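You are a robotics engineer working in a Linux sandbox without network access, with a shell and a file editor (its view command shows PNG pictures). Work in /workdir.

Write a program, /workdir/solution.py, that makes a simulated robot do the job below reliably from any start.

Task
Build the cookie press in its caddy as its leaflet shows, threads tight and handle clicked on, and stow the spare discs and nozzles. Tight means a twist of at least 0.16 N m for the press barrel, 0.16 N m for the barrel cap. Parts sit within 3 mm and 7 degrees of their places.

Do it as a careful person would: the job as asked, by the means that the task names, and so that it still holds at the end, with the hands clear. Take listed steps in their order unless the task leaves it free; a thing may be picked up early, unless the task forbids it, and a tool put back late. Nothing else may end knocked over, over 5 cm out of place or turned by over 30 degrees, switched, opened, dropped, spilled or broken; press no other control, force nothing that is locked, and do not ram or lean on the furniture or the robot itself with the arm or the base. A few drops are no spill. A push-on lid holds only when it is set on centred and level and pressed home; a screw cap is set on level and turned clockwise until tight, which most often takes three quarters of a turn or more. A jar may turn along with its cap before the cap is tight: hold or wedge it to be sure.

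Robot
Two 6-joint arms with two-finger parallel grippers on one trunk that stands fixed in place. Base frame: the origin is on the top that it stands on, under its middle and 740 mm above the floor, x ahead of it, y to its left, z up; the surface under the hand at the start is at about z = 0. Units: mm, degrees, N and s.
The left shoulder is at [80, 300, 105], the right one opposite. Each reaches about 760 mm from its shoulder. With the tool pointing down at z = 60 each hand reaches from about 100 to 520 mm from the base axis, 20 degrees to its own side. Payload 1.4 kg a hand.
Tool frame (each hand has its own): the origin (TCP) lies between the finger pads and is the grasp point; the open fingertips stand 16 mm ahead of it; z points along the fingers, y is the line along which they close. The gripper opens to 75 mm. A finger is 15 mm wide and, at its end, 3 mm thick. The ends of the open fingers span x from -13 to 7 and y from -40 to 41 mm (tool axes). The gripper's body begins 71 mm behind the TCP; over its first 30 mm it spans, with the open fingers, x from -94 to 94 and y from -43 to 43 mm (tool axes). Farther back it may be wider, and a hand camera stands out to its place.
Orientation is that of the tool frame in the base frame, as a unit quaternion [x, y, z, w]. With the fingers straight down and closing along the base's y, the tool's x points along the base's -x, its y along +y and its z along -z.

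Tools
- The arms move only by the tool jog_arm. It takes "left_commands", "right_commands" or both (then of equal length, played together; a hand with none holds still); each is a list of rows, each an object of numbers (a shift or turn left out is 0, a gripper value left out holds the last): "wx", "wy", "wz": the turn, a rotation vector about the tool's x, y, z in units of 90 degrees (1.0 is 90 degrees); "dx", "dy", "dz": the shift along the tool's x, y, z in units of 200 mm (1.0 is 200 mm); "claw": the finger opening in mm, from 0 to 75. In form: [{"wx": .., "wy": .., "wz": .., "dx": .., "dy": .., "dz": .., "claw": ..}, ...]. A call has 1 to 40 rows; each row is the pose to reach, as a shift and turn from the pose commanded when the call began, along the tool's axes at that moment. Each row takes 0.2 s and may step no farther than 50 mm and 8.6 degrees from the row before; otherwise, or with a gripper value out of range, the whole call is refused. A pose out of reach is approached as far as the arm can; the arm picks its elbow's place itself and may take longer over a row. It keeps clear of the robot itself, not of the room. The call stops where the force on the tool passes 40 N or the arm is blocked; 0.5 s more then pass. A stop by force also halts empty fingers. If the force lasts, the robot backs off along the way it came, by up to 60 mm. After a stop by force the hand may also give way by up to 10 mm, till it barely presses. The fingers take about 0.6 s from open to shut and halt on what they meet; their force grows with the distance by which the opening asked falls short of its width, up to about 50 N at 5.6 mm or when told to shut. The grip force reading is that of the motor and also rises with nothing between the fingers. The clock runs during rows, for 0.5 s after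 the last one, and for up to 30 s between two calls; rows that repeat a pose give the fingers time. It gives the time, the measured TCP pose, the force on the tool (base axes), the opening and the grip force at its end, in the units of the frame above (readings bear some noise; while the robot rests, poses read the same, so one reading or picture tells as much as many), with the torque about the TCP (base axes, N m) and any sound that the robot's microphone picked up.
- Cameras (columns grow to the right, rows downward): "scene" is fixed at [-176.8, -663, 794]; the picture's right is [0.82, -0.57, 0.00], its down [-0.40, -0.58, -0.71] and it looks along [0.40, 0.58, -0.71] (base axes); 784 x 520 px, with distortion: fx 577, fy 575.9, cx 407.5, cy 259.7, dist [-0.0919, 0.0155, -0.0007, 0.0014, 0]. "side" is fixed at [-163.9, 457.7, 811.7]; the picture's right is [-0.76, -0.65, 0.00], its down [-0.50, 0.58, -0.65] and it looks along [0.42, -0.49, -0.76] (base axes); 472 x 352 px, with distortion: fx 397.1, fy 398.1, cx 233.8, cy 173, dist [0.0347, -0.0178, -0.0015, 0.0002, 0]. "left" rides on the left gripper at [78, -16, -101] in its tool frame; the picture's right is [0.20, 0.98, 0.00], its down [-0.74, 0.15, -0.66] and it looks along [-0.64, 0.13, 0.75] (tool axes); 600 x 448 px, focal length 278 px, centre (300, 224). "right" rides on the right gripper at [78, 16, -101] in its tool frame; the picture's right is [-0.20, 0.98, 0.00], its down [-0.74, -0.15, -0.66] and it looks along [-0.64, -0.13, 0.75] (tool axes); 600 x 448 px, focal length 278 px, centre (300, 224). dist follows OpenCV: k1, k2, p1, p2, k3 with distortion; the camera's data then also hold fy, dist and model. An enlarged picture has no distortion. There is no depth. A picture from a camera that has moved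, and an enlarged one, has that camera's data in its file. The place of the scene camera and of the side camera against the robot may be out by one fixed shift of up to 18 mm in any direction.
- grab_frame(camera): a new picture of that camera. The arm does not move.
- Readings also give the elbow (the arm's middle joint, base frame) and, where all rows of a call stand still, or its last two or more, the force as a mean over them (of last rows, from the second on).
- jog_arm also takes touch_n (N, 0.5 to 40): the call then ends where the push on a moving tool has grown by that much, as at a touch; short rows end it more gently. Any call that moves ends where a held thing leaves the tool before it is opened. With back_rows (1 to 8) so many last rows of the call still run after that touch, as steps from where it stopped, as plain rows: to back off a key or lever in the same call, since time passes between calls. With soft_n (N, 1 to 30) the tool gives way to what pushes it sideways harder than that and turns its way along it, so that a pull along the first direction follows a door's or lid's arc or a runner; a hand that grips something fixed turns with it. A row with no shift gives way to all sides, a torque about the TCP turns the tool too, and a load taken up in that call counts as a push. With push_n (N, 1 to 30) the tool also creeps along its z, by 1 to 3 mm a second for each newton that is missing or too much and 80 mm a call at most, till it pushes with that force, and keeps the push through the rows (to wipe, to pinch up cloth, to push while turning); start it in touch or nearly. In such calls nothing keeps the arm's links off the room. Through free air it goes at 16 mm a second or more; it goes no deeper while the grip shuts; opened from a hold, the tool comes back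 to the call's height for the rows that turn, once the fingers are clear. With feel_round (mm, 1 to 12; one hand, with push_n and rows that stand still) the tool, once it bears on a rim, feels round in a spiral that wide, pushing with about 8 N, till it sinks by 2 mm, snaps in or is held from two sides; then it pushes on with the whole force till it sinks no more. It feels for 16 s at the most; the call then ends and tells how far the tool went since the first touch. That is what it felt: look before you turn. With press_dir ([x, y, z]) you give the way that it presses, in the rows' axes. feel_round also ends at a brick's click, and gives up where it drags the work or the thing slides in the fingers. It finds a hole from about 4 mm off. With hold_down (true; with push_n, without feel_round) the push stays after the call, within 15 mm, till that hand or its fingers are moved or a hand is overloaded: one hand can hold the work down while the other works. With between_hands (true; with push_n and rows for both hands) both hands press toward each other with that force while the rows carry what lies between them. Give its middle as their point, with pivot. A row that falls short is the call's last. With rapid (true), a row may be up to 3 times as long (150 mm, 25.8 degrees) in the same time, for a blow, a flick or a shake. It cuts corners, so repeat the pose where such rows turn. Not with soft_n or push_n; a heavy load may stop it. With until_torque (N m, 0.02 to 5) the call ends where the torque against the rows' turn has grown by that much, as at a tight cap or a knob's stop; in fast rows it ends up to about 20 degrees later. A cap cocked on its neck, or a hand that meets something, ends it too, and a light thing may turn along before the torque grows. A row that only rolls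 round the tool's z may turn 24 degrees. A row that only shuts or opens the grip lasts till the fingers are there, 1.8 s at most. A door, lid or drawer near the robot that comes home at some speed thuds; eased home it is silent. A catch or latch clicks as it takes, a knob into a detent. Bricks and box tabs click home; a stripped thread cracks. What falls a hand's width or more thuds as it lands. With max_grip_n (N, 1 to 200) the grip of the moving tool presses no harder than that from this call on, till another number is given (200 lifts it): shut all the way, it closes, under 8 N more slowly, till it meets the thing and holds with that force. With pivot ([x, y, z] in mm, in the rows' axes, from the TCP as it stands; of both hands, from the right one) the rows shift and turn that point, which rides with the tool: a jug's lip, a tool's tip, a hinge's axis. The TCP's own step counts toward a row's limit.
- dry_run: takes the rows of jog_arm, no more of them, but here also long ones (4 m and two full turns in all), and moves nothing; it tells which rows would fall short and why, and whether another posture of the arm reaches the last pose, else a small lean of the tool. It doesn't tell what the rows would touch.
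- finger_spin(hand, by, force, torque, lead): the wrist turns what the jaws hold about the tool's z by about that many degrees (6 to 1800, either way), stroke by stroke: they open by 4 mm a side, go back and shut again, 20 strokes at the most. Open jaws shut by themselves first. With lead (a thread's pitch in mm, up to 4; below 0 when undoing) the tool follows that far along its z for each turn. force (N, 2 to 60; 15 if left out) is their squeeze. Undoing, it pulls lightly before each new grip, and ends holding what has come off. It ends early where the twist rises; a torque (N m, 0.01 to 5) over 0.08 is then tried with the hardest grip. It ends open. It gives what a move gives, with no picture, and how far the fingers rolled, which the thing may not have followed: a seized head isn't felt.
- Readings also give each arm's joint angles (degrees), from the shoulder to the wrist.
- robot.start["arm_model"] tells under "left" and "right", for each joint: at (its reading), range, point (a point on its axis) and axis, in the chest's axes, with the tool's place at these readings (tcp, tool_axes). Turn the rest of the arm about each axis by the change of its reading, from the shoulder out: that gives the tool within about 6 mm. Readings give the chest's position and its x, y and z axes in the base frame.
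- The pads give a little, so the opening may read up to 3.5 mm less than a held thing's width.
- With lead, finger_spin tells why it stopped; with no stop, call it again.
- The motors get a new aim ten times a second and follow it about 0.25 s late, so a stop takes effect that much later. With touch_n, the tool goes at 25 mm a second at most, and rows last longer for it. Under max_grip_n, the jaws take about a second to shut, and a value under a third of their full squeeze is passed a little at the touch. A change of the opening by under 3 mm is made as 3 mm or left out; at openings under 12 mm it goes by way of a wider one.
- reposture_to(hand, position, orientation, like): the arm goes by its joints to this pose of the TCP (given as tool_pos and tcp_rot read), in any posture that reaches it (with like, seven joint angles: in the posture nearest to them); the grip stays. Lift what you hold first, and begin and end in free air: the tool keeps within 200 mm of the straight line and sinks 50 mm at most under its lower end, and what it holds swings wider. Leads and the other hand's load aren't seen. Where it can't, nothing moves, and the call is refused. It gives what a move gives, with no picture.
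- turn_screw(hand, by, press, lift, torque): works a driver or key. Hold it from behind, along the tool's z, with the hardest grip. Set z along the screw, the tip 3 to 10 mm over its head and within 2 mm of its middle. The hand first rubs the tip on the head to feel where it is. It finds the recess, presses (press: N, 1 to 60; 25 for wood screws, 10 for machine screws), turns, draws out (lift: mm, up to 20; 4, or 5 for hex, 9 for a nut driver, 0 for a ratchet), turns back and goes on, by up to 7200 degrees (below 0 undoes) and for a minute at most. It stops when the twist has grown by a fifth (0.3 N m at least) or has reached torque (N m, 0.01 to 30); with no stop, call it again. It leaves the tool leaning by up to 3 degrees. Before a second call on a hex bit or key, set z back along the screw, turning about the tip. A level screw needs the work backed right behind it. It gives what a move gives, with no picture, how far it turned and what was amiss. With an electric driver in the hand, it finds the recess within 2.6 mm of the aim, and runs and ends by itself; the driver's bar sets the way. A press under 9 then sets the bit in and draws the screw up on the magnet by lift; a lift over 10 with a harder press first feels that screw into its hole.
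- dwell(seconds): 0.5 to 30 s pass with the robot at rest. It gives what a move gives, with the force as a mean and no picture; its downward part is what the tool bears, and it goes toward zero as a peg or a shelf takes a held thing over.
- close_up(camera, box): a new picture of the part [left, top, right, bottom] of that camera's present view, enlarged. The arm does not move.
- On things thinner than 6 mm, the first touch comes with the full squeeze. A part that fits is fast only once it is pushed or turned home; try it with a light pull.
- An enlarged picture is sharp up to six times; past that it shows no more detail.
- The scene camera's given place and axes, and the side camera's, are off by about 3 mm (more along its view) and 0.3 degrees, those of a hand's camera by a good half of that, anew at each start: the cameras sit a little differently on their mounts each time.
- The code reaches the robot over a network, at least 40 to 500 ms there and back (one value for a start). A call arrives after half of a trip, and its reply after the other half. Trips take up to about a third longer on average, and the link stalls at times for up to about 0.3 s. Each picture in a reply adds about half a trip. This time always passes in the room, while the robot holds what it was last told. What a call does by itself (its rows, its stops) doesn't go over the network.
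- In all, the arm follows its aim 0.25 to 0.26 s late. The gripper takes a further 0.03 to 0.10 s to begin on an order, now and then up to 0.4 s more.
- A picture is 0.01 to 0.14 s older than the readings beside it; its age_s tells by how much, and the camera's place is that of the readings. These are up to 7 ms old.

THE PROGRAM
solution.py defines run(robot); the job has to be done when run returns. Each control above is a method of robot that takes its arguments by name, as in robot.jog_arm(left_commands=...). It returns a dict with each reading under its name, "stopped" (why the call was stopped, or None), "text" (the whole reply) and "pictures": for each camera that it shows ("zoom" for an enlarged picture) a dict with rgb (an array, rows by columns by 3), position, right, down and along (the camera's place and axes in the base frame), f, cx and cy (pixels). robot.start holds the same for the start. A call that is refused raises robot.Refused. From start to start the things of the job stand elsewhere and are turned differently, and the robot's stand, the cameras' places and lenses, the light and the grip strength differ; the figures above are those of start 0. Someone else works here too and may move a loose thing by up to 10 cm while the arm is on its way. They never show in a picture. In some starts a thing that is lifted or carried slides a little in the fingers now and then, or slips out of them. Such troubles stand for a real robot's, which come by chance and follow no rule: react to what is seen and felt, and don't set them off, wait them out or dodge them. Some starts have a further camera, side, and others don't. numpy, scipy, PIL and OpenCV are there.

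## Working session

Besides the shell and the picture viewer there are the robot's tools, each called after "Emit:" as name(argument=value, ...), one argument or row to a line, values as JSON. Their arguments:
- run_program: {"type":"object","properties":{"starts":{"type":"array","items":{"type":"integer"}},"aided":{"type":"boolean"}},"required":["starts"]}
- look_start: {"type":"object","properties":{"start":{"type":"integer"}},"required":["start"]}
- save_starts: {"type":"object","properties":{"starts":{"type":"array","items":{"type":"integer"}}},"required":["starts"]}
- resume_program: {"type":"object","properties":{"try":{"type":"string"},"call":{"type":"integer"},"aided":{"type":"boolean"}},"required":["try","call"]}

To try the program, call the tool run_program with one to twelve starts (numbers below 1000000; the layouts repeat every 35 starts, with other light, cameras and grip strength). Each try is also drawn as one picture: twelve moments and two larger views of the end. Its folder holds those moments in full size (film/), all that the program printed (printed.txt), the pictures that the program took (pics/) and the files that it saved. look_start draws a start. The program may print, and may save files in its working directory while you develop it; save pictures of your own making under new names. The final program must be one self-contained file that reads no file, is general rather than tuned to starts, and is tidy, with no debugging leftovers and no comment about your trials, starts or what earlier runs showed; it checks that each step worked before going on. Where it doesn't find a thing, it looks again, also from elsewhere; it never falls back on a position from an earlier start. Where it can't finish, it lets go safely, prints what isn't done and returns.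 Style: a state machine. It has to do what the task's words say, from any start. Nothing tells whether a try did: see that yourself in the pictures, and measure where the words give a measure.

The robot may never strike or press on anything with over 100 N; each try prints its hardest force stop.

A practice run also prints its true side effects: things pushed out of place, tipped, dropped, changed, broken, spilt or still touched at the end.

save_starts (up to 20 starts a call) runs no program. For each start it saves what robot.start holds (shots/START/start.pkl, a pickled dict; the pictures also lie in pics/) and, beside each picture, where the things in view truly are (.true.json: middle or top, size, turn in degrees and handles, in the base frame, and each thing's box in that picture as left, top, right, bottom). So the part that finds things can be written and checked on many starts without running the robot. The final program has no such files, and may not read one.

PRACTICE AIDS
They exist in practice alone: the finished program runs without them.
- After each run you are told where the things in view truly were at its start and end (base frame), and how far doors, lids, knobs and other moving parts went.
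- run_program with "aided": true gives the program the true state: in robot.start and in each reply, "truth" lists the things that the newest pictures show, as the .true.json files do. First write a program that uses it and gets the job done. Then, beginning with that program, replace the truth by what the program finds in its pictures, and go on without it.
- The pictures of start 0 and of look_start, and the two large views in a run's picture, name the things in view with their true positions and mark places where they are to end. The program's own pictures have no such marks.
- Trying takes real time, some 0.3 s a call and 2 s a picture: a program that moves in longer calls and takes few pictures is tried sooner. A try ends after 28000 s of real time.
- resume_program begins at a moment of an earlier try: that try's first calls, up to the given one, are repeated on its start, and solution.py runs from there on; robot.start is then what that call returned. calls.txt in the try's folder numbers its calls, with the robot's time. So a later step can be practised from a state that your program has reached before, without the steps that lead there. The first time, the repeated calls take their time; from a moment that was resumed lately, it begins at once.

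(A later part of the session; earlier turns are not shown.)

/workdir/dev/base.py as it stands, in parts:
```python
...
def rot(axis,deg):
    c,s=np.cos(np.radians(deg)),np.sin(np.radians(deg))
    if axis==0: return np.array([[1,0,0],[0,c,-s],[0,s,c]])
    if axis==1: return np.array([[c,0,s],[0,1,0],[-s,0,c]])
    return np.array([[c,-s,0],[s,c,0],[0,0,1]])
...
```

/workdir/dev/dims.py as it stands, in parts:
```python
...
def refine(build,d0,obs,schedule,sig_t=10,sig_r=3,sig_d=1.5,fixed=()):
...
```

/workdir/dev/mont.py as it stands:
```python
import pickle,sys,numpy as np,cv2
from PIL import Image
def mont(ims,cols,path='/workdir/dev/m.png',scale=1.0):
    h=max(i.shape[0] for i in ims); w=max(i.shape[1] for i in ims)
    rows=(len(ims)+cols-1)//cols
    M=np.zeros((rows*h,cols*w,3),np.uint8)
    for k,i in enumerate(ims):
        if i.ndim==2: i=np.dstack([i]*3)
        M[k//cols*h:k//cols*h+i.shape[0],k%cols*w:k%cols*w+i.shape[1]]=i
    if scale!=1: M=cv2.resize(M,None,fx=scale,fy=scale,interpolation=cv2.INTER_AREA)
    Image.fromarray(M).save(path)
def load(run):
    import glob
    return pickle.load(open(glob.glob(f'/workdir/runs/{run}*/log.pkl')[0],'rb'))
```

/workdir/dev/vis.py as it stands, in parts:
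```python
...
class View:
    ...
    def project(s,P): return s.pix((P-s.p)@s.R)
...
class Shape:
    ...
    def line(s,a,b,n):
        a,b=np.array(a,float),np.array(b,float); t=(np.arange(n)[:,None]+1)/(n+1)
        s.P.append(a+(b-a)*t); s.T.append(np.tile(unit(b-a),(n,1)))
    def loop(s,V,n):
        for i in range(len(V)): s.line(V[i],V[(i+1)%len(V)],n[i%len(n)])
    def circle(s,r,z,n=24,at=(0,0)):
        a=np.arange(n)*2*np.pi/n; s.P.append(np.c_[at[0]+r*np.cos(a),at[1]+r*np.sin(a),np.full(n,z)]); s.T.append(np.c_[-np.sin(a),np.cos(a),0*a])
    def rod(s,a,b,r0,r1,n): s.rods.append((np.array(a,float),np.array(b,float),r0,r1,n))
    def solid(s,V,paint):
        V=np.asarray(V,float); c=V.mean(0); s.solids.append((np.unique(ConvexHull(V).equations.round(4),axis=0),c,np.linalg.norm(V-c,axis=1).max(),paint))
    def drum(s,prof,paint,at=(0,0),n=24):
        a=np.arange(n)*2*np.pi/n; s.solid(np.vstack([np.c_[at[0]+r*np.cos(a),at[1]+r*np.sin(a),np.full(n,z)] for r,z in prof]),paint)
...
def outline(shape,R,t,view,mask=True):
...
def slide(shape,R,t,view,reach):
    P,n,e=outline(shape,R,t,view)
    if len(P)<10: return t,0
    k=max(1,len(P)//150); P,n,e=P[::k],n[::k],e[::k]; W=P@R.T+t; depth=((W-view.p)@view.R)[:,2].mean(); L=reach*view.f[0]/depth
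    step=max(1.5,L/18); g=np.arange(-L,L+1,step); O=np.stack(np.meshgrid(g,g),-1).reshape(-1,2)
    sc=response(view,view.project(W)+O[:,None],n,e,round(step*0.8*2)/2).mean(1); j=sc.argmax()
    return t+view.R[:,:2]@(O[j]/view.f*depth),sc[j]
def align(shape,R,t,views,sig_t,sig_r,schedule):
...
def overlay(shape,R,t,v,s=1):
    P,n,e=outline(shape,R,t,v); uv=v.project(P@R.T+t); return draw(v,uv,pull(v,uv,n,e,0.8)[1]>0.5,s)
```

View /workdir/dev/m.png

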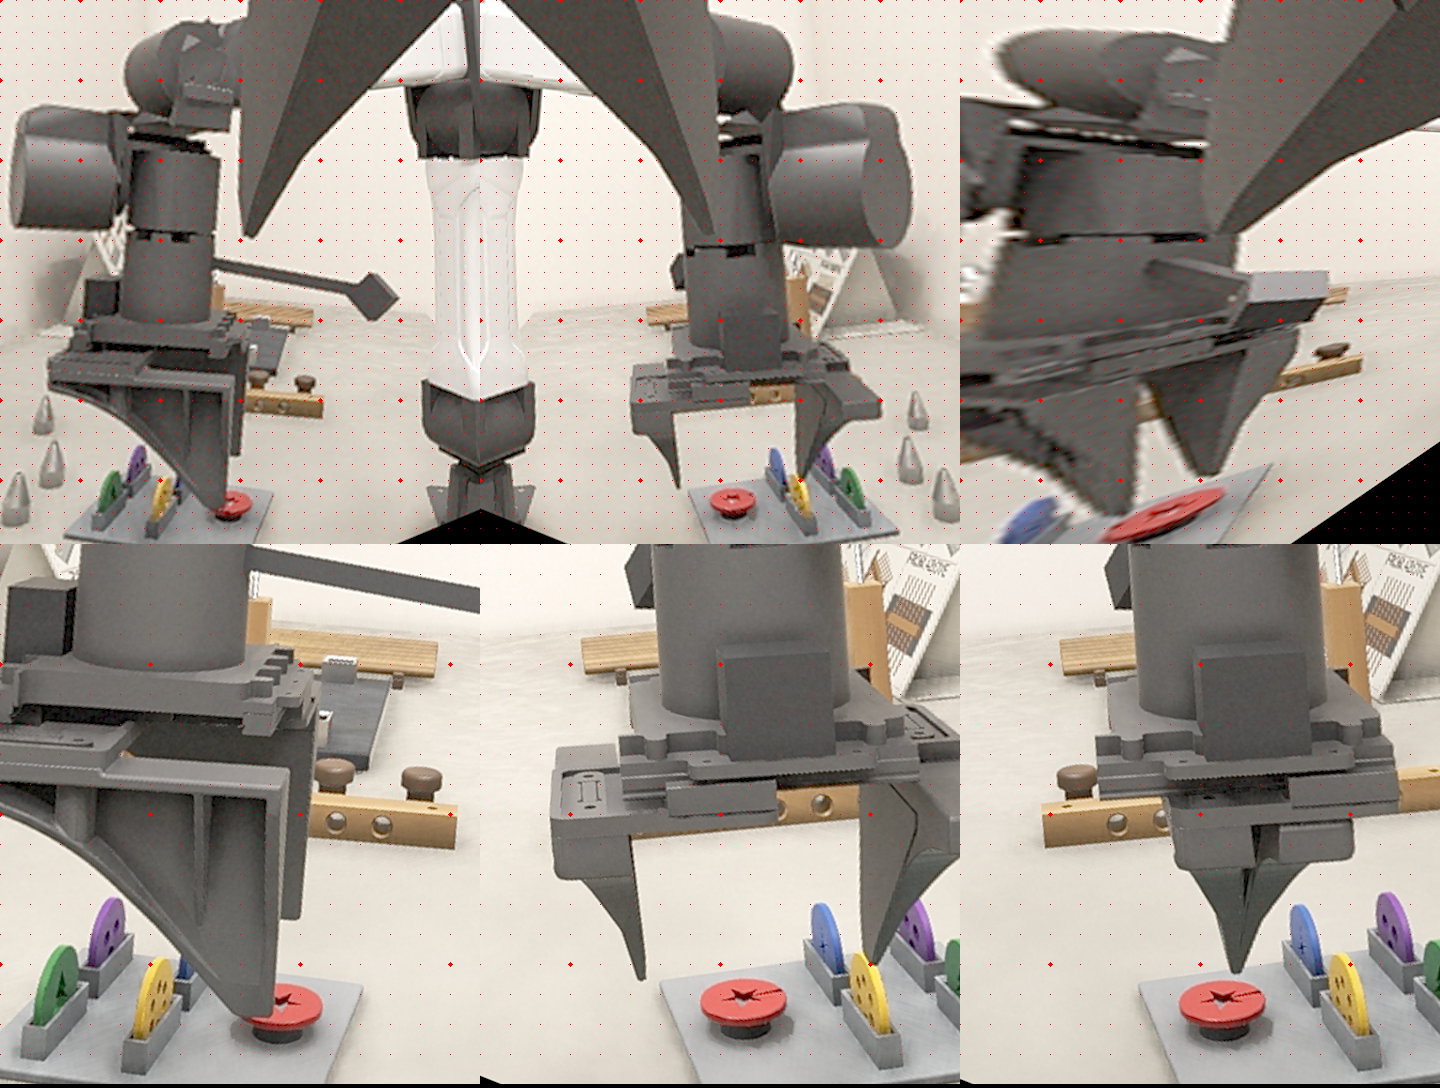

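```bash
cd /workdir/dev
cat > parts.py <<'E'
from vis import *
from mont import *
from dims import refine
def G(d): return type('D',(),d)
def lathe(s,prof,paint,solids,n=24,nr=5,rings=None):
    for i,(r,z) in enumerate(prof):
        if rings is None or i in rings: s.circle(r,z,n)
    for (r0,z0),(r1,z1) in zip(prof,prof[1:]): s.rod([0,0,z0],[0,0,z1],r0,r1,nr)
    if solids: s.drum(prof,paint,n=36)
def rect(x,y,a,b,z): return np.array([[x-a,y-b,z],[x+a,y-b,z],[x+a,y+b,z],[x-a,y+b,z]])
def hexa(r,z): a=np.radians(30+60*np.arange(6)); return np.c_[r/np.cos(np.pi/6)*np.cos(a),r/np.cos(np.pi/6)*np.sin(a),np.full(6,z)]
def nozzle(d,so=True):
    g=G(d); s=Shape(); lathe(s,[(g.r0,0),(g.r1,g.z1),(g.r2,40)],'steel',so,nr=10); s.circle(g.rh,40,12); return s
def ring(d,so=True):
    g=G(d); s=Shape(); a,b=hexa(g.a,0),hexa(g.a,g.z1); s.loop(a,(7,)); s.loop(b,(7,))
    for p,q in zip(a,b): s.line(p,q,4)
    if so: s.solid(np.vstack([a,b]),'steel')
    lathe(s,[(g.rn,g.z1),(g.rn,28)],'steel',so,36,3); s.circle(g.rr,28,36); return s
def cap(d,so=True):
    g=G(d); s=Shape(); lathe(s,[(g.r,0),(g.r,g.h)],'steel',so,48); s.circle(g.rh,g.h,24); return s
def handle(d,so=True):
    g=G(d); s=Shape(); lathe(s,[(g.rs,0),(g.rs,g.z1)],'red',so,rings=[0]); f=g.f
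    lathe(s,[(g.r,g.z1)]+[(g.r-f+f*np.cos(a),27-f+f*np.sin(a)) for a in np.radians([0,30,60,90])],'red',so,48,2); return s
def plunger(d,so=True):
    g=G(d); s=Shape(); lathe(s,[(g.r,0),(g.r,g.h)],'white',so,36,2); lathe(s,[(g.rr,g.h),(g.rr,160-g.c)],'steel',so,16,30); s.circle(g.rr-g.c,160,12); return s
def barrel(d,so=True):
    g=G(d); s=Shape(); lathe(s,[(g.rc,0),(g.rc,g.zc)],'steel',so,40,4); lathe(s,[(g.r,g.zc),(g.r,125)],'steel',so,40,25); s.circle(g.ri,125,30); s.circle(g.rci,0,30); return s
def drainer(d,so=True):
    g=G(d); s=Shape(); r=1.5;V=rect(0,0,62-r,75-r,g.b-r)
    for i in range(4): s.rod(V[i],V[(i+1)%4],r,r,20)
    if so: s.solid(np.vstack([rect(0,0,62,75,0),rect(0,0,62,75,g.b-1),rect(0,0,61,74,g.b)]),'steel')
    for x,y,c in((g.x1,g.y0,'yellow'),(g.x1,g.y1,'green'),(g.x0,g.y0,'blue'),(g.x0,g.y1,'purple')):
        a,b=rect(x,y,g.sl,g.sw,g.b),rect(x,y,g.sl,g.sw,20); s.loop(a,(8,2)); s.loop(b,(8,2))
        if so: s.solid(np.vstack([a,b]),'steel')
        t=np.arange(32)*np.pi/16; V=[np.c_[x+20*np.cos(t),np.full(32,y+k*2),g.zd+20*np.sin(t)] for k in(-1,1)]
        for v in V: s.P.append(v); s.T.append(np.c_[-np.sin(t),0*t,np.cos(t)])
        if so: s.solid(np.vstack(V),c)
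    s.circle(20,16,36,(g.rx,g.ry)); s.circle(20,20,36,(g.rx,g.ry))
    if so: s.drum([(20,16),(20,20)],'red',(g.rx,g.ry))
    return s
if __name__=='__main__':
    L={l['tag']:l for l in load('006')}; L5={l['tag']:l for l in load('005')}; L['ringh']=L5['ringh']; L['noz5']=L5['nozzle']; L['pl5']=L5['plunger']
    Rb=rot(2,-179)@rot(1,92.5); cb=np.array([211,-401,25])-Rb[:,2]*62.5
    jobs=[(nozzle,dict(r0=11,r1=11,z1=15,r2=3.5,rh=2.3),['r1'],[(k,np.eye(3),p) for k,p in[('nozzle',[151,86,0]),('noz5',[125,173,0]),('noz1',[151,86,0]),('noz2',[125,173,0])]]),
     (ring,dict(a=26,z1=19,rn=24,rr=21),['a'],[(k,rot(2,30),[147,-150,0]) for k in['six-sided foot ring','ringh','ring2']]),
     (cap,dict(r=26.5,h=18,rh=6.5),['r'],[(k,np.eye(3),[427,-373,0]) for k in['barrel cap','cap1','cap2']]),
     (handle,dict(r=18,rs=9,z1=14,f=4),['r'],[(k,np.eye(3),[438,-264,0]) for k in['plunger handle','hdl1','hdl2']]),
     (plunger,dict(r=17,h=6,rr=4.5,c=1.5),['r'],[(k,np.eye(3),[250,-516,0]) for k in['plunger','pl5','bar3']]),
     (barrel,dict(rc=27.5,zc=13,r=22.5,ri=20,rci=25),['rc'],[(k,Rb,cb) for k in['press barrel','bar2','bar3']]),
     (drainer,dict(b=4,x0=-28,x1=32,y0=5,y1=50,sl=23.5,sw=5.5,zd=26,rx=0,ry=-45),[],[(k,rot(2,-73),[391,92,0]) for k in['drainer','dr1']])]
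    ims=[]
    for f,d,fixed,V in jobs:
        sh=f(d); obs=[]
        for k,R,t in V:
            v=View(L[k]['pic']); t,sc=slide(sh,R,np.array(t,float),v,25); R,t,q,_=align(sh,R,t,[v],8,2,[7,5,3.5]); obs.append([[v],R,t])
        print(f.__name__,end=' '); d=refine(f,d,obs,[5,4,4,3,3,2.5,2,2,1.5,1.5,1.2,1,1],4,1,1.5,fixed); sh=f(d)
        for (v,),R,t in obs[:2]:
            P=outline(sh,R,t,v)[0]; uv=v.project(P@R.T+t); c=(uv.max(0)+uv.min(0))/2; w=(uv.max(0)-uv.min(0)).max()/2+10; s=400/(2*w)
            im=overlay(sh,R,t,v,s); ims.append(cv2.getRectSubPix(im,(400,400),tuple(c*s)))
    mont(ims,4)
E
time python3 parts.py
```

```text
nozzle {'r0': 10.97, 'r1': 11.0, 'z1': 16.05, 'r2': 3.53, 'rh': 2.57} 0.675
ring {'a': 26.0, 'z1': 18.88, 'rn': 23.48, 'rr': 20.43} 0.694
cap {'r': 26.5, 'h': 18.17, 'rh': 5.7} 0.701
handle {'r': 18.0, 'rs': 9.76, 'z1': 15.93, 'f': 3.42} 0.686
plunger {'r': 17.0, 'h': 8.21, 'rr': 4.91, 'c': 1.49} 0.833
barrel {'rc': 27.5, 'zc': 14.06, 'r': 21.49, 'ri': 19.71, 'rci': 27.48} 0.791
drainer {'b': 3.98, 'x0': -27.64, 'x1': 31.1, 'y0': 5.16, 'y1': 49.29, 'sl': 21.96, 'sw': 3.79, 'zd': 24.9, 'rx': -0.24, 'ry': -44.17} 0.672
real	0m4.468s
user	0m4.285s
sys	0m0.301s
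```

View /workdir/dev/m.png

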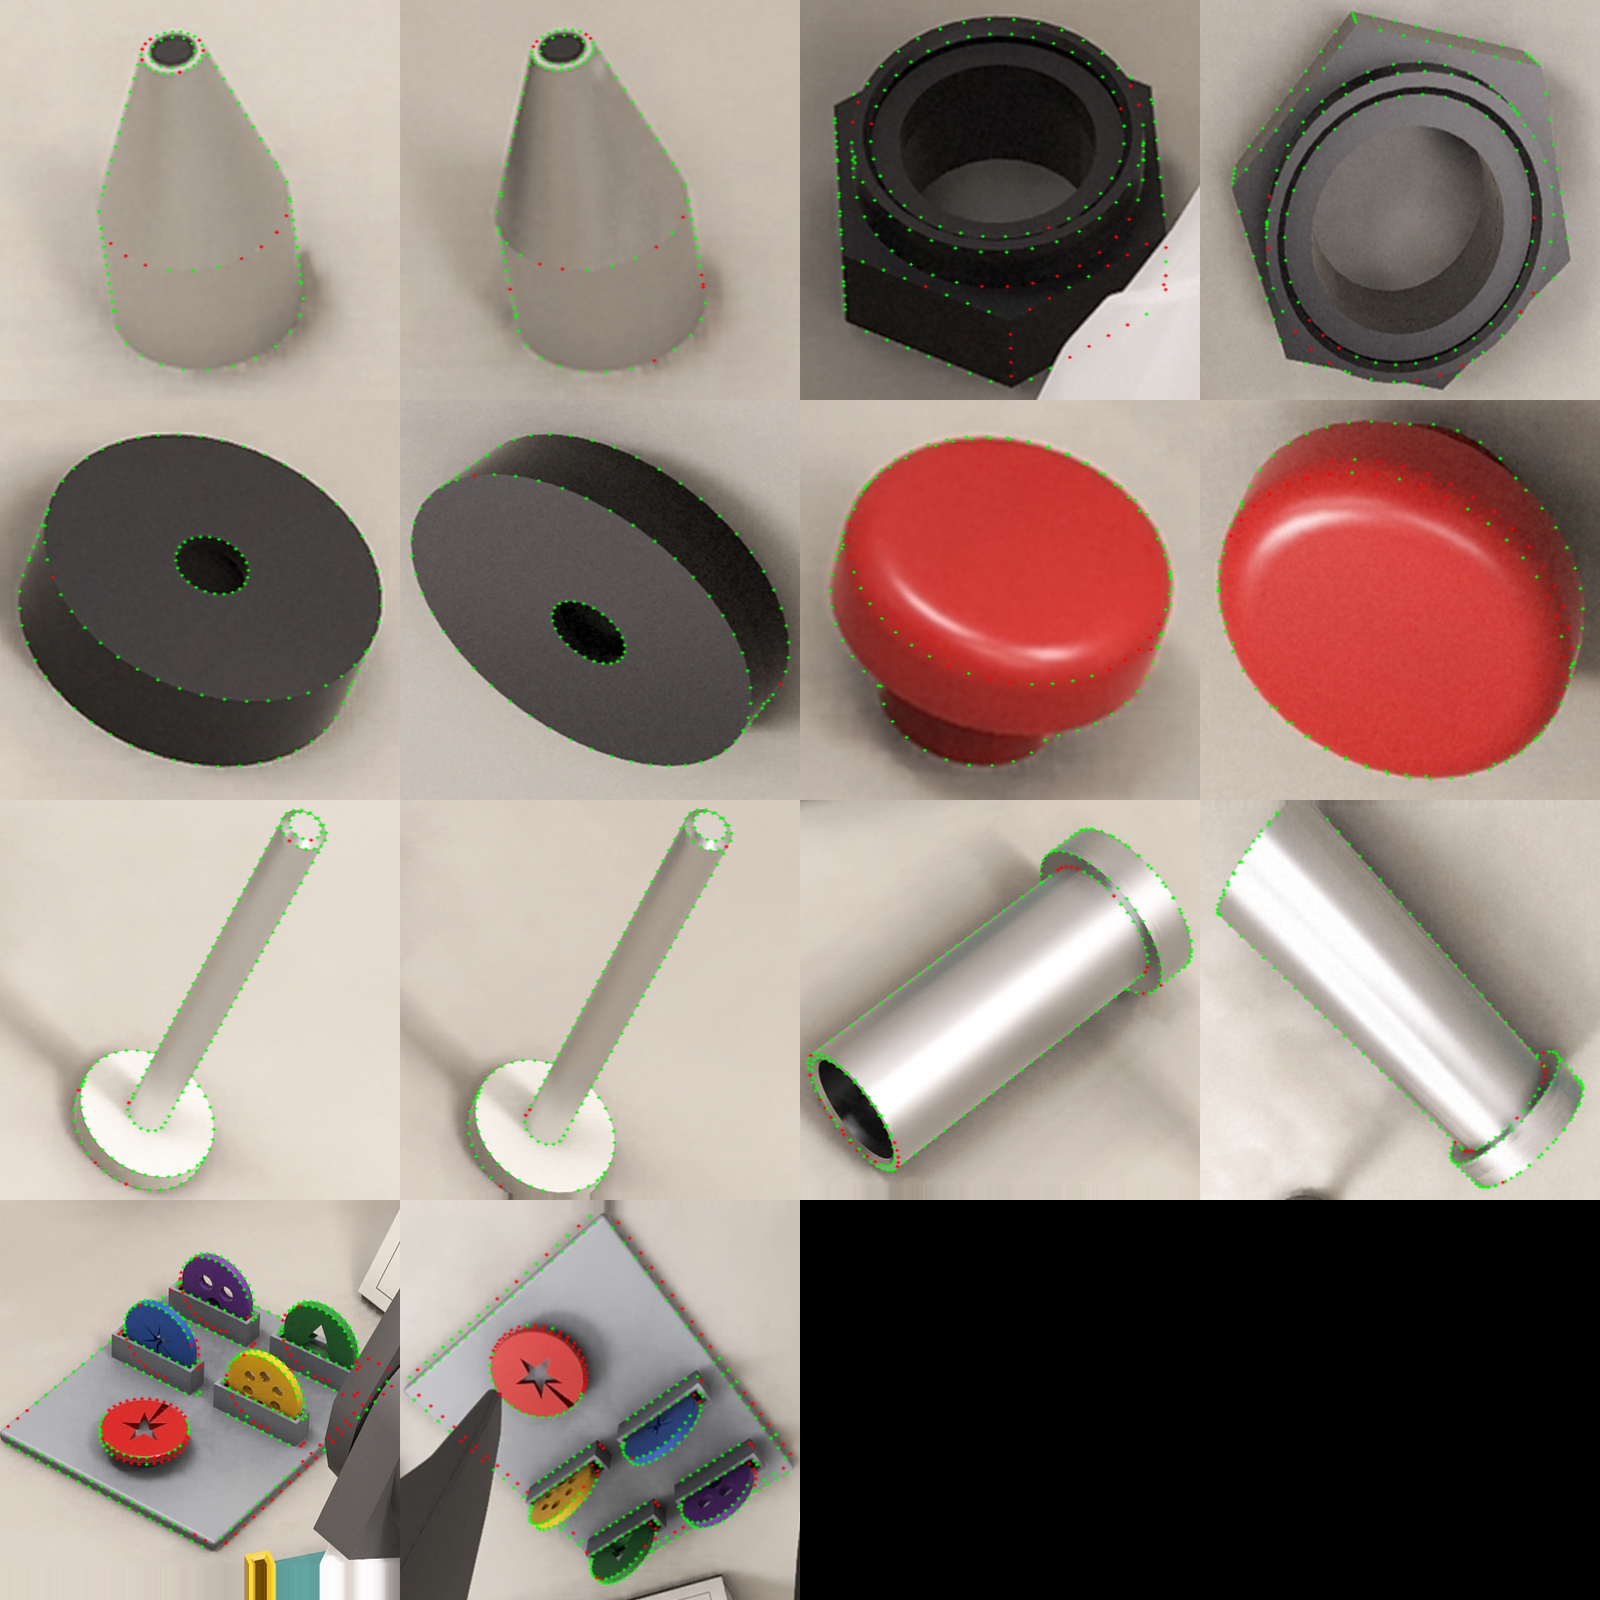

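```bash
cd /workdir; ls; ls dev runs; wc -l dev/*.py
```

```text
dev
pics
runs
shots
solution.py
start0
dev:
base.py
cad.py
cal.py
cal2.py
cal3.py
dims.py
e1.py
e2.py
e3.py
e4.py
e5.py
kin.py
lay.py
lay.txt
m.png
m2.png
m3.png
mk.sh
mont.py
parts.py
pnp.pkl
pnp.py
t.py
vis.py
vis0.py

runs:
003_start0
004_start0
005_start0
006_start0
007_start12
007_start3
007_start4
008_start4
009_start12
   81 dev/base.py
   53 dev/cad.py
   27 dev/cal.py
   33 dev/cal2.py
   39 dev/cal3.py
   34 dev/dims.py
   22 dev/e1.py
   25 dev/e2.py
   25 dev/e3.py
   33 dev/e4.py
    9 dev/e5.py
   17 dev/kin.py
   16 dev/lay.py
   14 dev/mont.py
   60 dev/parts.py
   11 dev/pnp.py
   15 dev/t.py
  115 dev/vis.py
   62 dev/vis0.py
  691 total
```

```bash
cd /workdir; cat dev/base.py; cat dev/vis.py
```

```text
import numpy as np, pickle, cv2
from scipy.spatial.transform import Rotation
from PIL import Image
SIDE={'left':1,'right':-1}
UPPER, FORE, FORE_BEND, WRIST, TOOL_Z, TOOL_X = 264.0, 252.24, 13.76, 74.0, 166.0, 44.0
LO=np.array([-148,-88,2,-88,2,-118.]);HI=np.array([173,118,175,88,178,118.])
def rot(axis,deg):
    c,s=np.cos(np.radians(deg)),np.sin(np.radians(deg))
    if axis==0: return np.array([[1,0,0],[0,c,-s],[0,s,c]])
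    if axis==1: return np.array([[c,0,s],[0,1,0],[-s,0,c]])
    return np.array([[c,-s,0],[s,c,0],[0,0,1]])
def fk(hand,q):
    s=SIDE[hand]
    R=rot(2,-s*q[0]); p=np.array([60,s*300,104.8])+R@[20,0,0]
    R=R@rot(1,q[1]); p=p+R@[0,0,UPPER]
    R=R@rot(1,q[2]); p=p+R@rot(1,-FORE_BEND)@[0,0,FORE]
    R=R@rot(1,q[3]); p=p+R@[0,0,WRIST]
    R=R@rot(0,-s*(q[4]-90))@rot(2,-s*q[5])
    return p+R@[TOOL_X,0,TOOL_Z],R
def ik(hand,p,R):
    s=SIDE[hand]
    w=p-R@[TOOL_X,0,TOOL_Z]-[60,s*300,104.8]
    az=np.degrees(np.arctan2(w[1],w[0])); L=rot(2,-az)@R
    z=L[:,2]; pitch=np.degrees(np.arctan2(z[0],z[2])); pitch=(pitch+60)%360-60
    a5=-np.degrees(np.arcsin(np.clip(z[1],-1,1)))
    M=(rot(1,pitch)@rot(0,a5)).T@L; a6=np.degrees(np.arctan2(M[1,0],M[0,0]))
    r=np.hypot(w[0],w[1])-20-WRIST*np.sin(np.radians(pitch)); h=w[2]-WRIST*np.cos(np.radians(pitch))
    c=(r*r+h*h-UPPER**2-FORE**2)/(2*UPPER*FORE)
    if abs(c)>1: return None
    el=np.arccos(c); q2=np.degrees(np.arctan2(r,h)-np.arctan2(FORE*np.sin(el),UPPER+FORE*c)); q3=np.degrees(el)+FORE_BEND
    return np.array([-s*az,q2,q3,pitch-q2-q3,90-s*a5,-s*a6])
def tool_rot(az,pitch=0,roll=0):
    return rot(2,az)@rot(1,180-pitch)@rot(2,roll)
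def rv(R): return np.degrees(Rotation.from_matrix(R).as_rotvec())
def rvm(v): return Rotation.from_rotvec(np.radians(v)).as_matrix()
def Q(r,h): return np.array(r[h+'_joint angles'])[[0,1,3,4,5,6]]
def POSE(r,h): return np.array(r[h+'_tool_pos']),Rotation.from_quat(r[h+'_tcp_rot']).as_matrix()
class Bot:
    def __init__(s,robot):
        s.r=robot; s.last=robot.start; s.cmd={}; s.log=[]
    def rep(s,h,p,R):
        s.last=s.r.reposture_to(hand=h,position=[float(x) for x in p],orientation=Rotation.from_matrix(R).as_quat().tolist())
        s.cmd[h]=(np.array(p,float),R); return s.last
    def rows(s,h,poses,claw=None,**kw):
        p0,R0=s.cmd[h]; rows=[]
        for p,R in poses:
            d=R0.T@(p-p0)/200; w=rv(R0.T@R)/90
            row=dict(zip(['dx','dy','dz','wx','wy','wz'],map(float,[*d,*w])))
            if claw is not None: row['claw']=claw
            rows.append(row)
        s.last=s.r.jog_arm(**{h+'_commands':rows},**kw); s.cmd[h]=poses[-1]; return s.last
    def line(s,h,p,R=None,step=30,hold=0,**kw):
        p0,R0=s.cmd[h]; R=R0 if R is None else R; p=np.array(p,float); w=rv(R0.T@R)
        n=int(max(1,np.ceil(np.linalg.norm(p-p0)/step),np.ceil(np.linalg.norm(w)/7)))
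        return s.rows(h,[(p0+(p-p0)*k/n,R0@rvm(w*k/n)) for k in range(1,n+1)]+[(p,R)]*hold,**kw)
    def joint(s,h,p,R,**kw):
        p0,R0=s.cmd[h]; q0=ik(h,p0,R0); q1=ik(h,np.array(p,float),R)
        assert q1 is not None and (q1>LO).all() and (q1<HI).all(),q1
        for n in range(1,41):
            P=[fk(h,q0+(q1-q0)*k/n) for k in range(n+1)]
            if all(np.linalg.norm(a[0]-b[0])<40 and np.linalg.norm(rv(a[1].T@b[1]))<8 for a,b in zip(P,P[1:])): break
        return s.rows(h,P[1:],**kw)
    def show(s,h,tag=''):
        r=s.last; p,R=POSE(r,h); pc,Rc=s.cmd[h]
        print(tag,h,'t',r['time_s'],'pos',p,'err',(p-pc).round(1),'rot',rv(R@Rc.T).round(1),'dq',(Q(r,h)-ik(h,pc,Rc)).round(1),'F',r[h+'_ft_force'],'open',r[h+'_opening'],r['stopped'] or '',[k for k in r if 'reach' in k or 'sound' in k])
    def snap(s,cam,tag=''):
        r=s.r.grab_frame(camera=cam); pic=r['pictures'][cam]; s.log.append(dict(tag=tag,cam=cam,pic=pic,read={k:v for k,v in s.last.items() if k not in('pictures','arm_model')},truth=r.get('truth'))); return pic
    def zoom(s,cam,box,tag=''):
        r=s.r.close_up(camera=cam,box=[float(x) for x in box]); pic=r['pictures']['zoom']; s.log.append(dict(tag=tag,cam=cam,pic=pic,read={k:v for k,v in s.last.items() if k not in('pictures','arm_model')},truth=r.get('truth'))); return pic
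    def save(s): pickle.dump(s.log,open('log.pkl','wb'))
def proj(pic,P):
    P=np.asarray(P,float); c=(P-pic['position'])@np.array([pic['right'],pic['down'],pic['along']]).T
    x,y=c[...,0]/c[...,2],c[...,1]/c[...,2]
    if 'dist' in pic:
        k1,k2,p1,p2,k3=pic['dist']; r2=x*x+y*y; g=1+k1*r2+k2*r2*r2+k3*r2**3
        x,y=x*g+2*p1*x*y+p2*(r2+2*x*x),y*g+p1*(r2+2*y*y)+2*p2*x*y
    return np.stack([pic['cx']+pic['f']*x,pic['cy']+pic.get('fy',pic['f'])*y],-1)
def boxat(pic,P,z):
    h,w=pic['rgb'].shape[:2]; u,v=proj(pic,P); a,b=w/z/2,h/z/2
    u=np.clip(u,a,w-a); v=np.clip(v,b,h-b)
    return [u-a,v-b,u+a,v+b]
import numpy as np, cv2
from scipy.spatial import ConvexHull
from base import *
def unit(v): return v/np.maximum(np.linalg.norm(v,axis=-1,keepdims=True),1e-9)
PAINT=dict(table=(180,180,180),teal=(68,152,155),green=(42,125,50),blue=(38,85,205),yellow=(222,190,42),purple=(120,55,190),red=(190,30,32),black=(45,45,50),grey=(120,125,135),white=(230,230,230),steel=(150,150,150))
def features(rgb):
    s=rgb.sum(-1)+30
    return np.stack([(rgb[...,0]-rgb[...,1])/s,(2*rgb[...,2]-rgb[...,0]-rgb[...,1])/s*0.58,0.25*np.log(s)],-1).astype(np.float32)
class View:
    def __init__(s,pic):
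        s.rgb=pic['rgb']; s.img=cv2.GaussianBlur(s.rgb.astype(np.float32),(0,0),0.7)
        u,_,vt=np.linalg.svd(np.array([pic['right'],pic['down'],pic['along']]).T)
        s.R=u@vt; s.p=np.array(pic['position'],float); s.f=np.array([pic['f'],pic.get('fy',pic['f'])]); s.c=np.array([pic['cx'],pic['cy']])-0.5
        s.h,s.w=s.rgb.shape[:2]; s.dist=pic.get('dist'); s.feat=features(s.img); s.both=np.dstack([s.img,s.feat]); s.grads={}
    def pix(s,C):
        x=C[...,:2]/np.maximum(C[...,2:],1e-3)
        if s.dist is not None:
            k1,k2,p1,p2,k3=s.dist; r2=(x*x).sum(-1); a,b=x[...,0],x[...,1]; g=1+k1*r2+k2*r2*r2+k3*r2**3
            x=np.stack([a*g+2*p1*a*b+p2*(r2+2*a*a),b*g+p1*(r2+2*b*b)+2*p2*a*b],-1)
        return x*s.f+s.c
    def project(s,P): return s.pix((P-s.p)@s.R)
    def grad(s,blur):
        if blur not in s.grads:
            F=cv2.GaussianBlur(s.feat,(0,0),blur); G=np.dstack([cv2.Sobel(F,-1,1,0),cv2.Sobel(F,-1,0,1)])*(blur/8)
            G/=np.linalg.norm(G,axis=-1,keepdims=True)+0.006; G[[0,-1]]=0; G[:,[0,-1]]=0; s.grads[blur]=G
        return s.grads[blur]
class Shape:
    def __init__(s): s.P=[];s.T=[];s.rods=[];s.solids=[]
    def line(s,a,b,n):
        a,b=np.array(a,float),np.array(b,float); t=(np.arange(n)[:,None]+1)/(n+1)
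        s.P.append(a+(b-a)*t); s.T.append(np.tile(unit(b-a),(n,1)))
    def loop(s,V,n):
        for i in range(len(V)): s.line(V[i],V[(i+1)%len(V)],n[i%len(n)])
    def circle(s,r,z,n=24,at=(0,0)):
        a=np.arange(n)*2*np.pi/n; s.P.append(np.c_[at[0]+r*np.cos(a),at[1]+r*np.sin(a),np.full(n,z)]); s.T.append(np.c_[-np.sin(a),np.cos(a),0*a])
    def rod(s,a,b,r0,r1,n): s.rods.append((np.array(a,float),np.array(b,float),r0,r1,n))
    def solid(s,V,paint):
        V=np.asarray(V,float); c=V.mean(0); s.solids.append((np.unique(ConvexHull(V).equations.round(4),axis=0),c,np.linalg.norm(V-c,axis=1).max(),paint))
    def drum(s,prof,paint,at=(0,0),n=24):
        a=np.arange(n)*2*np.pi/n; s.solid(np.vstack([np.c_[at[0]+r*np.cos(a),at[1]+r*np.sin(a),np.full(n,z)] for r,z in prof]),paint)
    def edges(s,eye):
        P,T=list(s.P),list(s.T)
        for a,b,r0,r1,n in s.rods:
            L=np.linalg.norm(b-a); ax=(b-a)/L; e=eye-a; h=e@ax; rad=e-h*ax; d=np.linalg.norm(rad); u=rad/max(d,1e-9); v=np.cross(ax,u)
            c=(r0+(r1-r0)*h/L)/max(d,1e-9); t=(np.arange(n)[:,None]+1)/(n+1)
            for sg in(1,-1):
                m=c*u+sg*np.sqrt(1-c*c)*v if abs(c)<1 else 0*u
                p0,p1=a+r0*m,b+r1*m; P.append(p0+(p1-p0)*t); T.append(np.tile(unit(p1-p0),(n,1)))
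        return np.vstack(P),np.vstack(T)
    def cast(s,eye,D):
        "distance, face normal and solid number for unit rays"
        far=np.full(len(D),np.inf); N=np.zeros_like(D); which=np.full(len(D),-1)
        for k,(E,c,r,_) in enumerate(s.solids):
            i=np.flatnonzero(((c-eye)@(c-eye)-(D@(c-eye))**2)<r*r)
            if not len(i): continue
            sd=D[i]@E[:,:3].T; t=-(E[:,:3]@eye+E[:,3])/np.where(np.abs(sd)<1e-9,1e-9,sd)
            enter=np.where(sd<0,t,-1e9); j=enter.argmax(1); e=enter.max(1); hit=(e<np.where(sd>=0,t,1e9).min(1))&(e>0)&(e<far[i])
            i=i[hit]; far[i]=e[hit]; N[i]=E[j[hit],:3]; which[i]=k
        return far,N,which
def outline(shape,R,t,view,mask=True):
    eye=(view.p-t)@R; P,T=shape.edges(eye); D=P-eye; dist=np.linalg.norm(D,axis=1); D=D/dist[:,None]
    S=unit(np.cross(D,T)); gap=max(1.2/view.f[0],0.3/dist.mean())
    sides=[shape.cast(eye,unit(D+sg*gap*S)) for sg in(-1,1)]
    paints=[x[3] for x in shape.solids]+['table']; col=np.array([PAINT[p] for p in paints],float); odd=np.array([p in('steel','white') for p in paints])
    F=[features(col[w]*np.where(w<0,1,0.5+0.5*np.clip((N@R.T)[:,2],0,1))[:,None]) for _,N,w in sides]
    e=F[1]-F[0]; size=np.linalg.norm(e,axis=1); shiny=odd[sides[0][2]]|odd[sides[1][2]]
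    uv=view.project(P@R.T+t); tt=unit(view.project((P+0.1*T)@R.T+t)-uv); n=np.c_[-tt[:,1],tt[:,0]]
    n*=np.sign(((view.project((P+0.1*S)@R.T+t)-uv)*n).sum(1))[:,None]
    seen=np.maximum(sides[0][0],sides[1][0])>dist-1.5-2*gap*dist
    ok=seen&(shiny|(size>0.05))&(uv>3).all(1)&(uv<[view.w-4,view.h-4]).all(1)
    e=np.where(shiny[:,None],0,unit(e)).astype(np.float32)
    return (P[ok],n[ok],e[ok]) if mask else (P,n,e,ok)
def peaks(view,uv,n,e,L):
    k=np.arange(-L-2,L+3); t=np.stack([-n[:,1],n[:,0]],1); acc=0
    for o in(-1.5,0,1.5):
        g=(uv[:,None]+k[None,:,None]*n[:,None]+o*t[:,None]).astype(np.float32)
        acc=acc+np.dstack([cv2.remap(im,g,None,cv2.INTER_LINEAR,borderMode=cv2.BORDER_REPLICATE) for im in(view.img,view.feat)])/3
    g=np.linalg.norm(acc[:,2:,:3]-acc[:,:-2,:3],axis=-1)/2; c=g[:,1:-1]; pk=(c>=g[:,:-2])&(c>g[:,2:])
    off=np.arange(-L,L+1)+np.clip(0.5*(g[:,:-2]-g[:,2:])/np.minimum(g[:,:-2]-2*c+g[:,2:],-1e-6),-1,1)
    dF=acc[:,4:,3:]-acc[:,:-4,3:]; agree=np.where(e.any(1)[:,None],np.clip((unit(dF)*e[:,None]).sum(-1),0,1)**3,1)
    return off,pk*agree*c*c/(c*c+36)
def pull(view,uv,n,e,sig):
    off,w=peaks(view,uv,n,e,int(np.ceil(2.5*sig))); w=w*np.exp(-0.5*(off/sig)**2); tot=w.sum(1)+1e-9
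    return (w*off).sum(1)/tot,tot/(tot+0.15)
def response(view,uv,n,e,blur):
    u=np.clip(uv[...,0].round().astype(int),0,view.w-1); v=np.clip(uv[...,1].round().astype(int),0,view.h-1); G=view.grad(blur)[v,u]
    d=G[...,:3]*n[...,:1]+G[...,3:]*n[...,1:]; a=G[...,3:]*n[...,:1]-G[...,:3]*n[...,1:]
    return np.where(e.any(-1),np.maximum((d*e).sum(-1),0)**2,(d*d).sum(-1))-0.5*(a*a).sum(-1)
def slide(shape,R,t,view,reach):
    P,n,e=outline(shape,R,t,view)
    if len(P)<10: return t,0
    k=max(1,len(P)//150); P,n,e=P[::k],n[::k],e[::k]; W=P@R.T+t; depth=((W-view.p)@view.R)[:,2].mean(); L=reach*view.f[0]/depth
    step=max(1.5,L/18); g=np.arange(-L,L+1,step); O=np.stack(np.meshgrid(g,g),-1).reshape(-1,2)
    sc=response(view,view.project(W)+O[:,None],n,e,round(step*0.8*2)/2).mean(1); j=sc.argmax()
    return t+view.R[:,:2]@(O[j]/view.f*depth),sc[j]
def align(shape,R,t,views,sig_t,sig_r,schedule):
    R0,t0=R,t; W0=np.diag(np.r_[1/np.broadcast_to(sig_t,3),1/np.radians(np.broadcast_to(sig_r,3))])
    for it,sig in enumerate(schedule):
        S=[outline(shape,R,t,v) for v in views]
        for _ in range(3):
            H=W0@W0; g=-H@np.r_[t-t0,np.radians(rv(R@R0.T))]; confs=[]
            for v,(P,n,e) in zip(views,S):
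                if not len(P): continue
                A=P@R.T; uv=v.project(A+t); off,w=pull(v,uv,n,e,sig); confs.append(w)
                Jt=np.stack([((v.project(A+t+0.1*d)-uv)*n).sum(1)*10 for d in np.eye(3)],1); J=np.c_[Jt,np.cross(A,Jt)]
                w=w/(0.5*sig)**2; H=H+J.T@(J*w[:,None]); g=g+J.T@(w*off)
            x=np.linalg.solve(H,g); t=t+x[:3]; R=rvm(np.degrees(x[3:]))@R
    return R,t,np.concatenate(confs).mean() if confs else 0,np.linalg.inv(H)
def draw(view,uv,ok=None,s=1):
    im=cv2.resize((255*(view.rgb/255)**0.7).astype(np.uint8),None,fx=s,fy=s,interpolation=cv2.INTER_CUBIC)
    for i,(u,v) in enumerate(uv):
        cv2.circle(im,(int(round(((u+.5)*s-.5)*8)),int(round(((v+.5)*s-.5)*8))),8,(255,0,0) if ok is None or not ok[i] else (0,255,0),-1,cv2.LINE_AA,3)
    return im
def overlay(shape,R,t,v,s=1):
    P,n,e=outline(shape,R,t,v); uv=v.project(P@R.T+t); return draw(v,uv,pull(v,uv,n,e,0.8)[1]>0.5,s)
```

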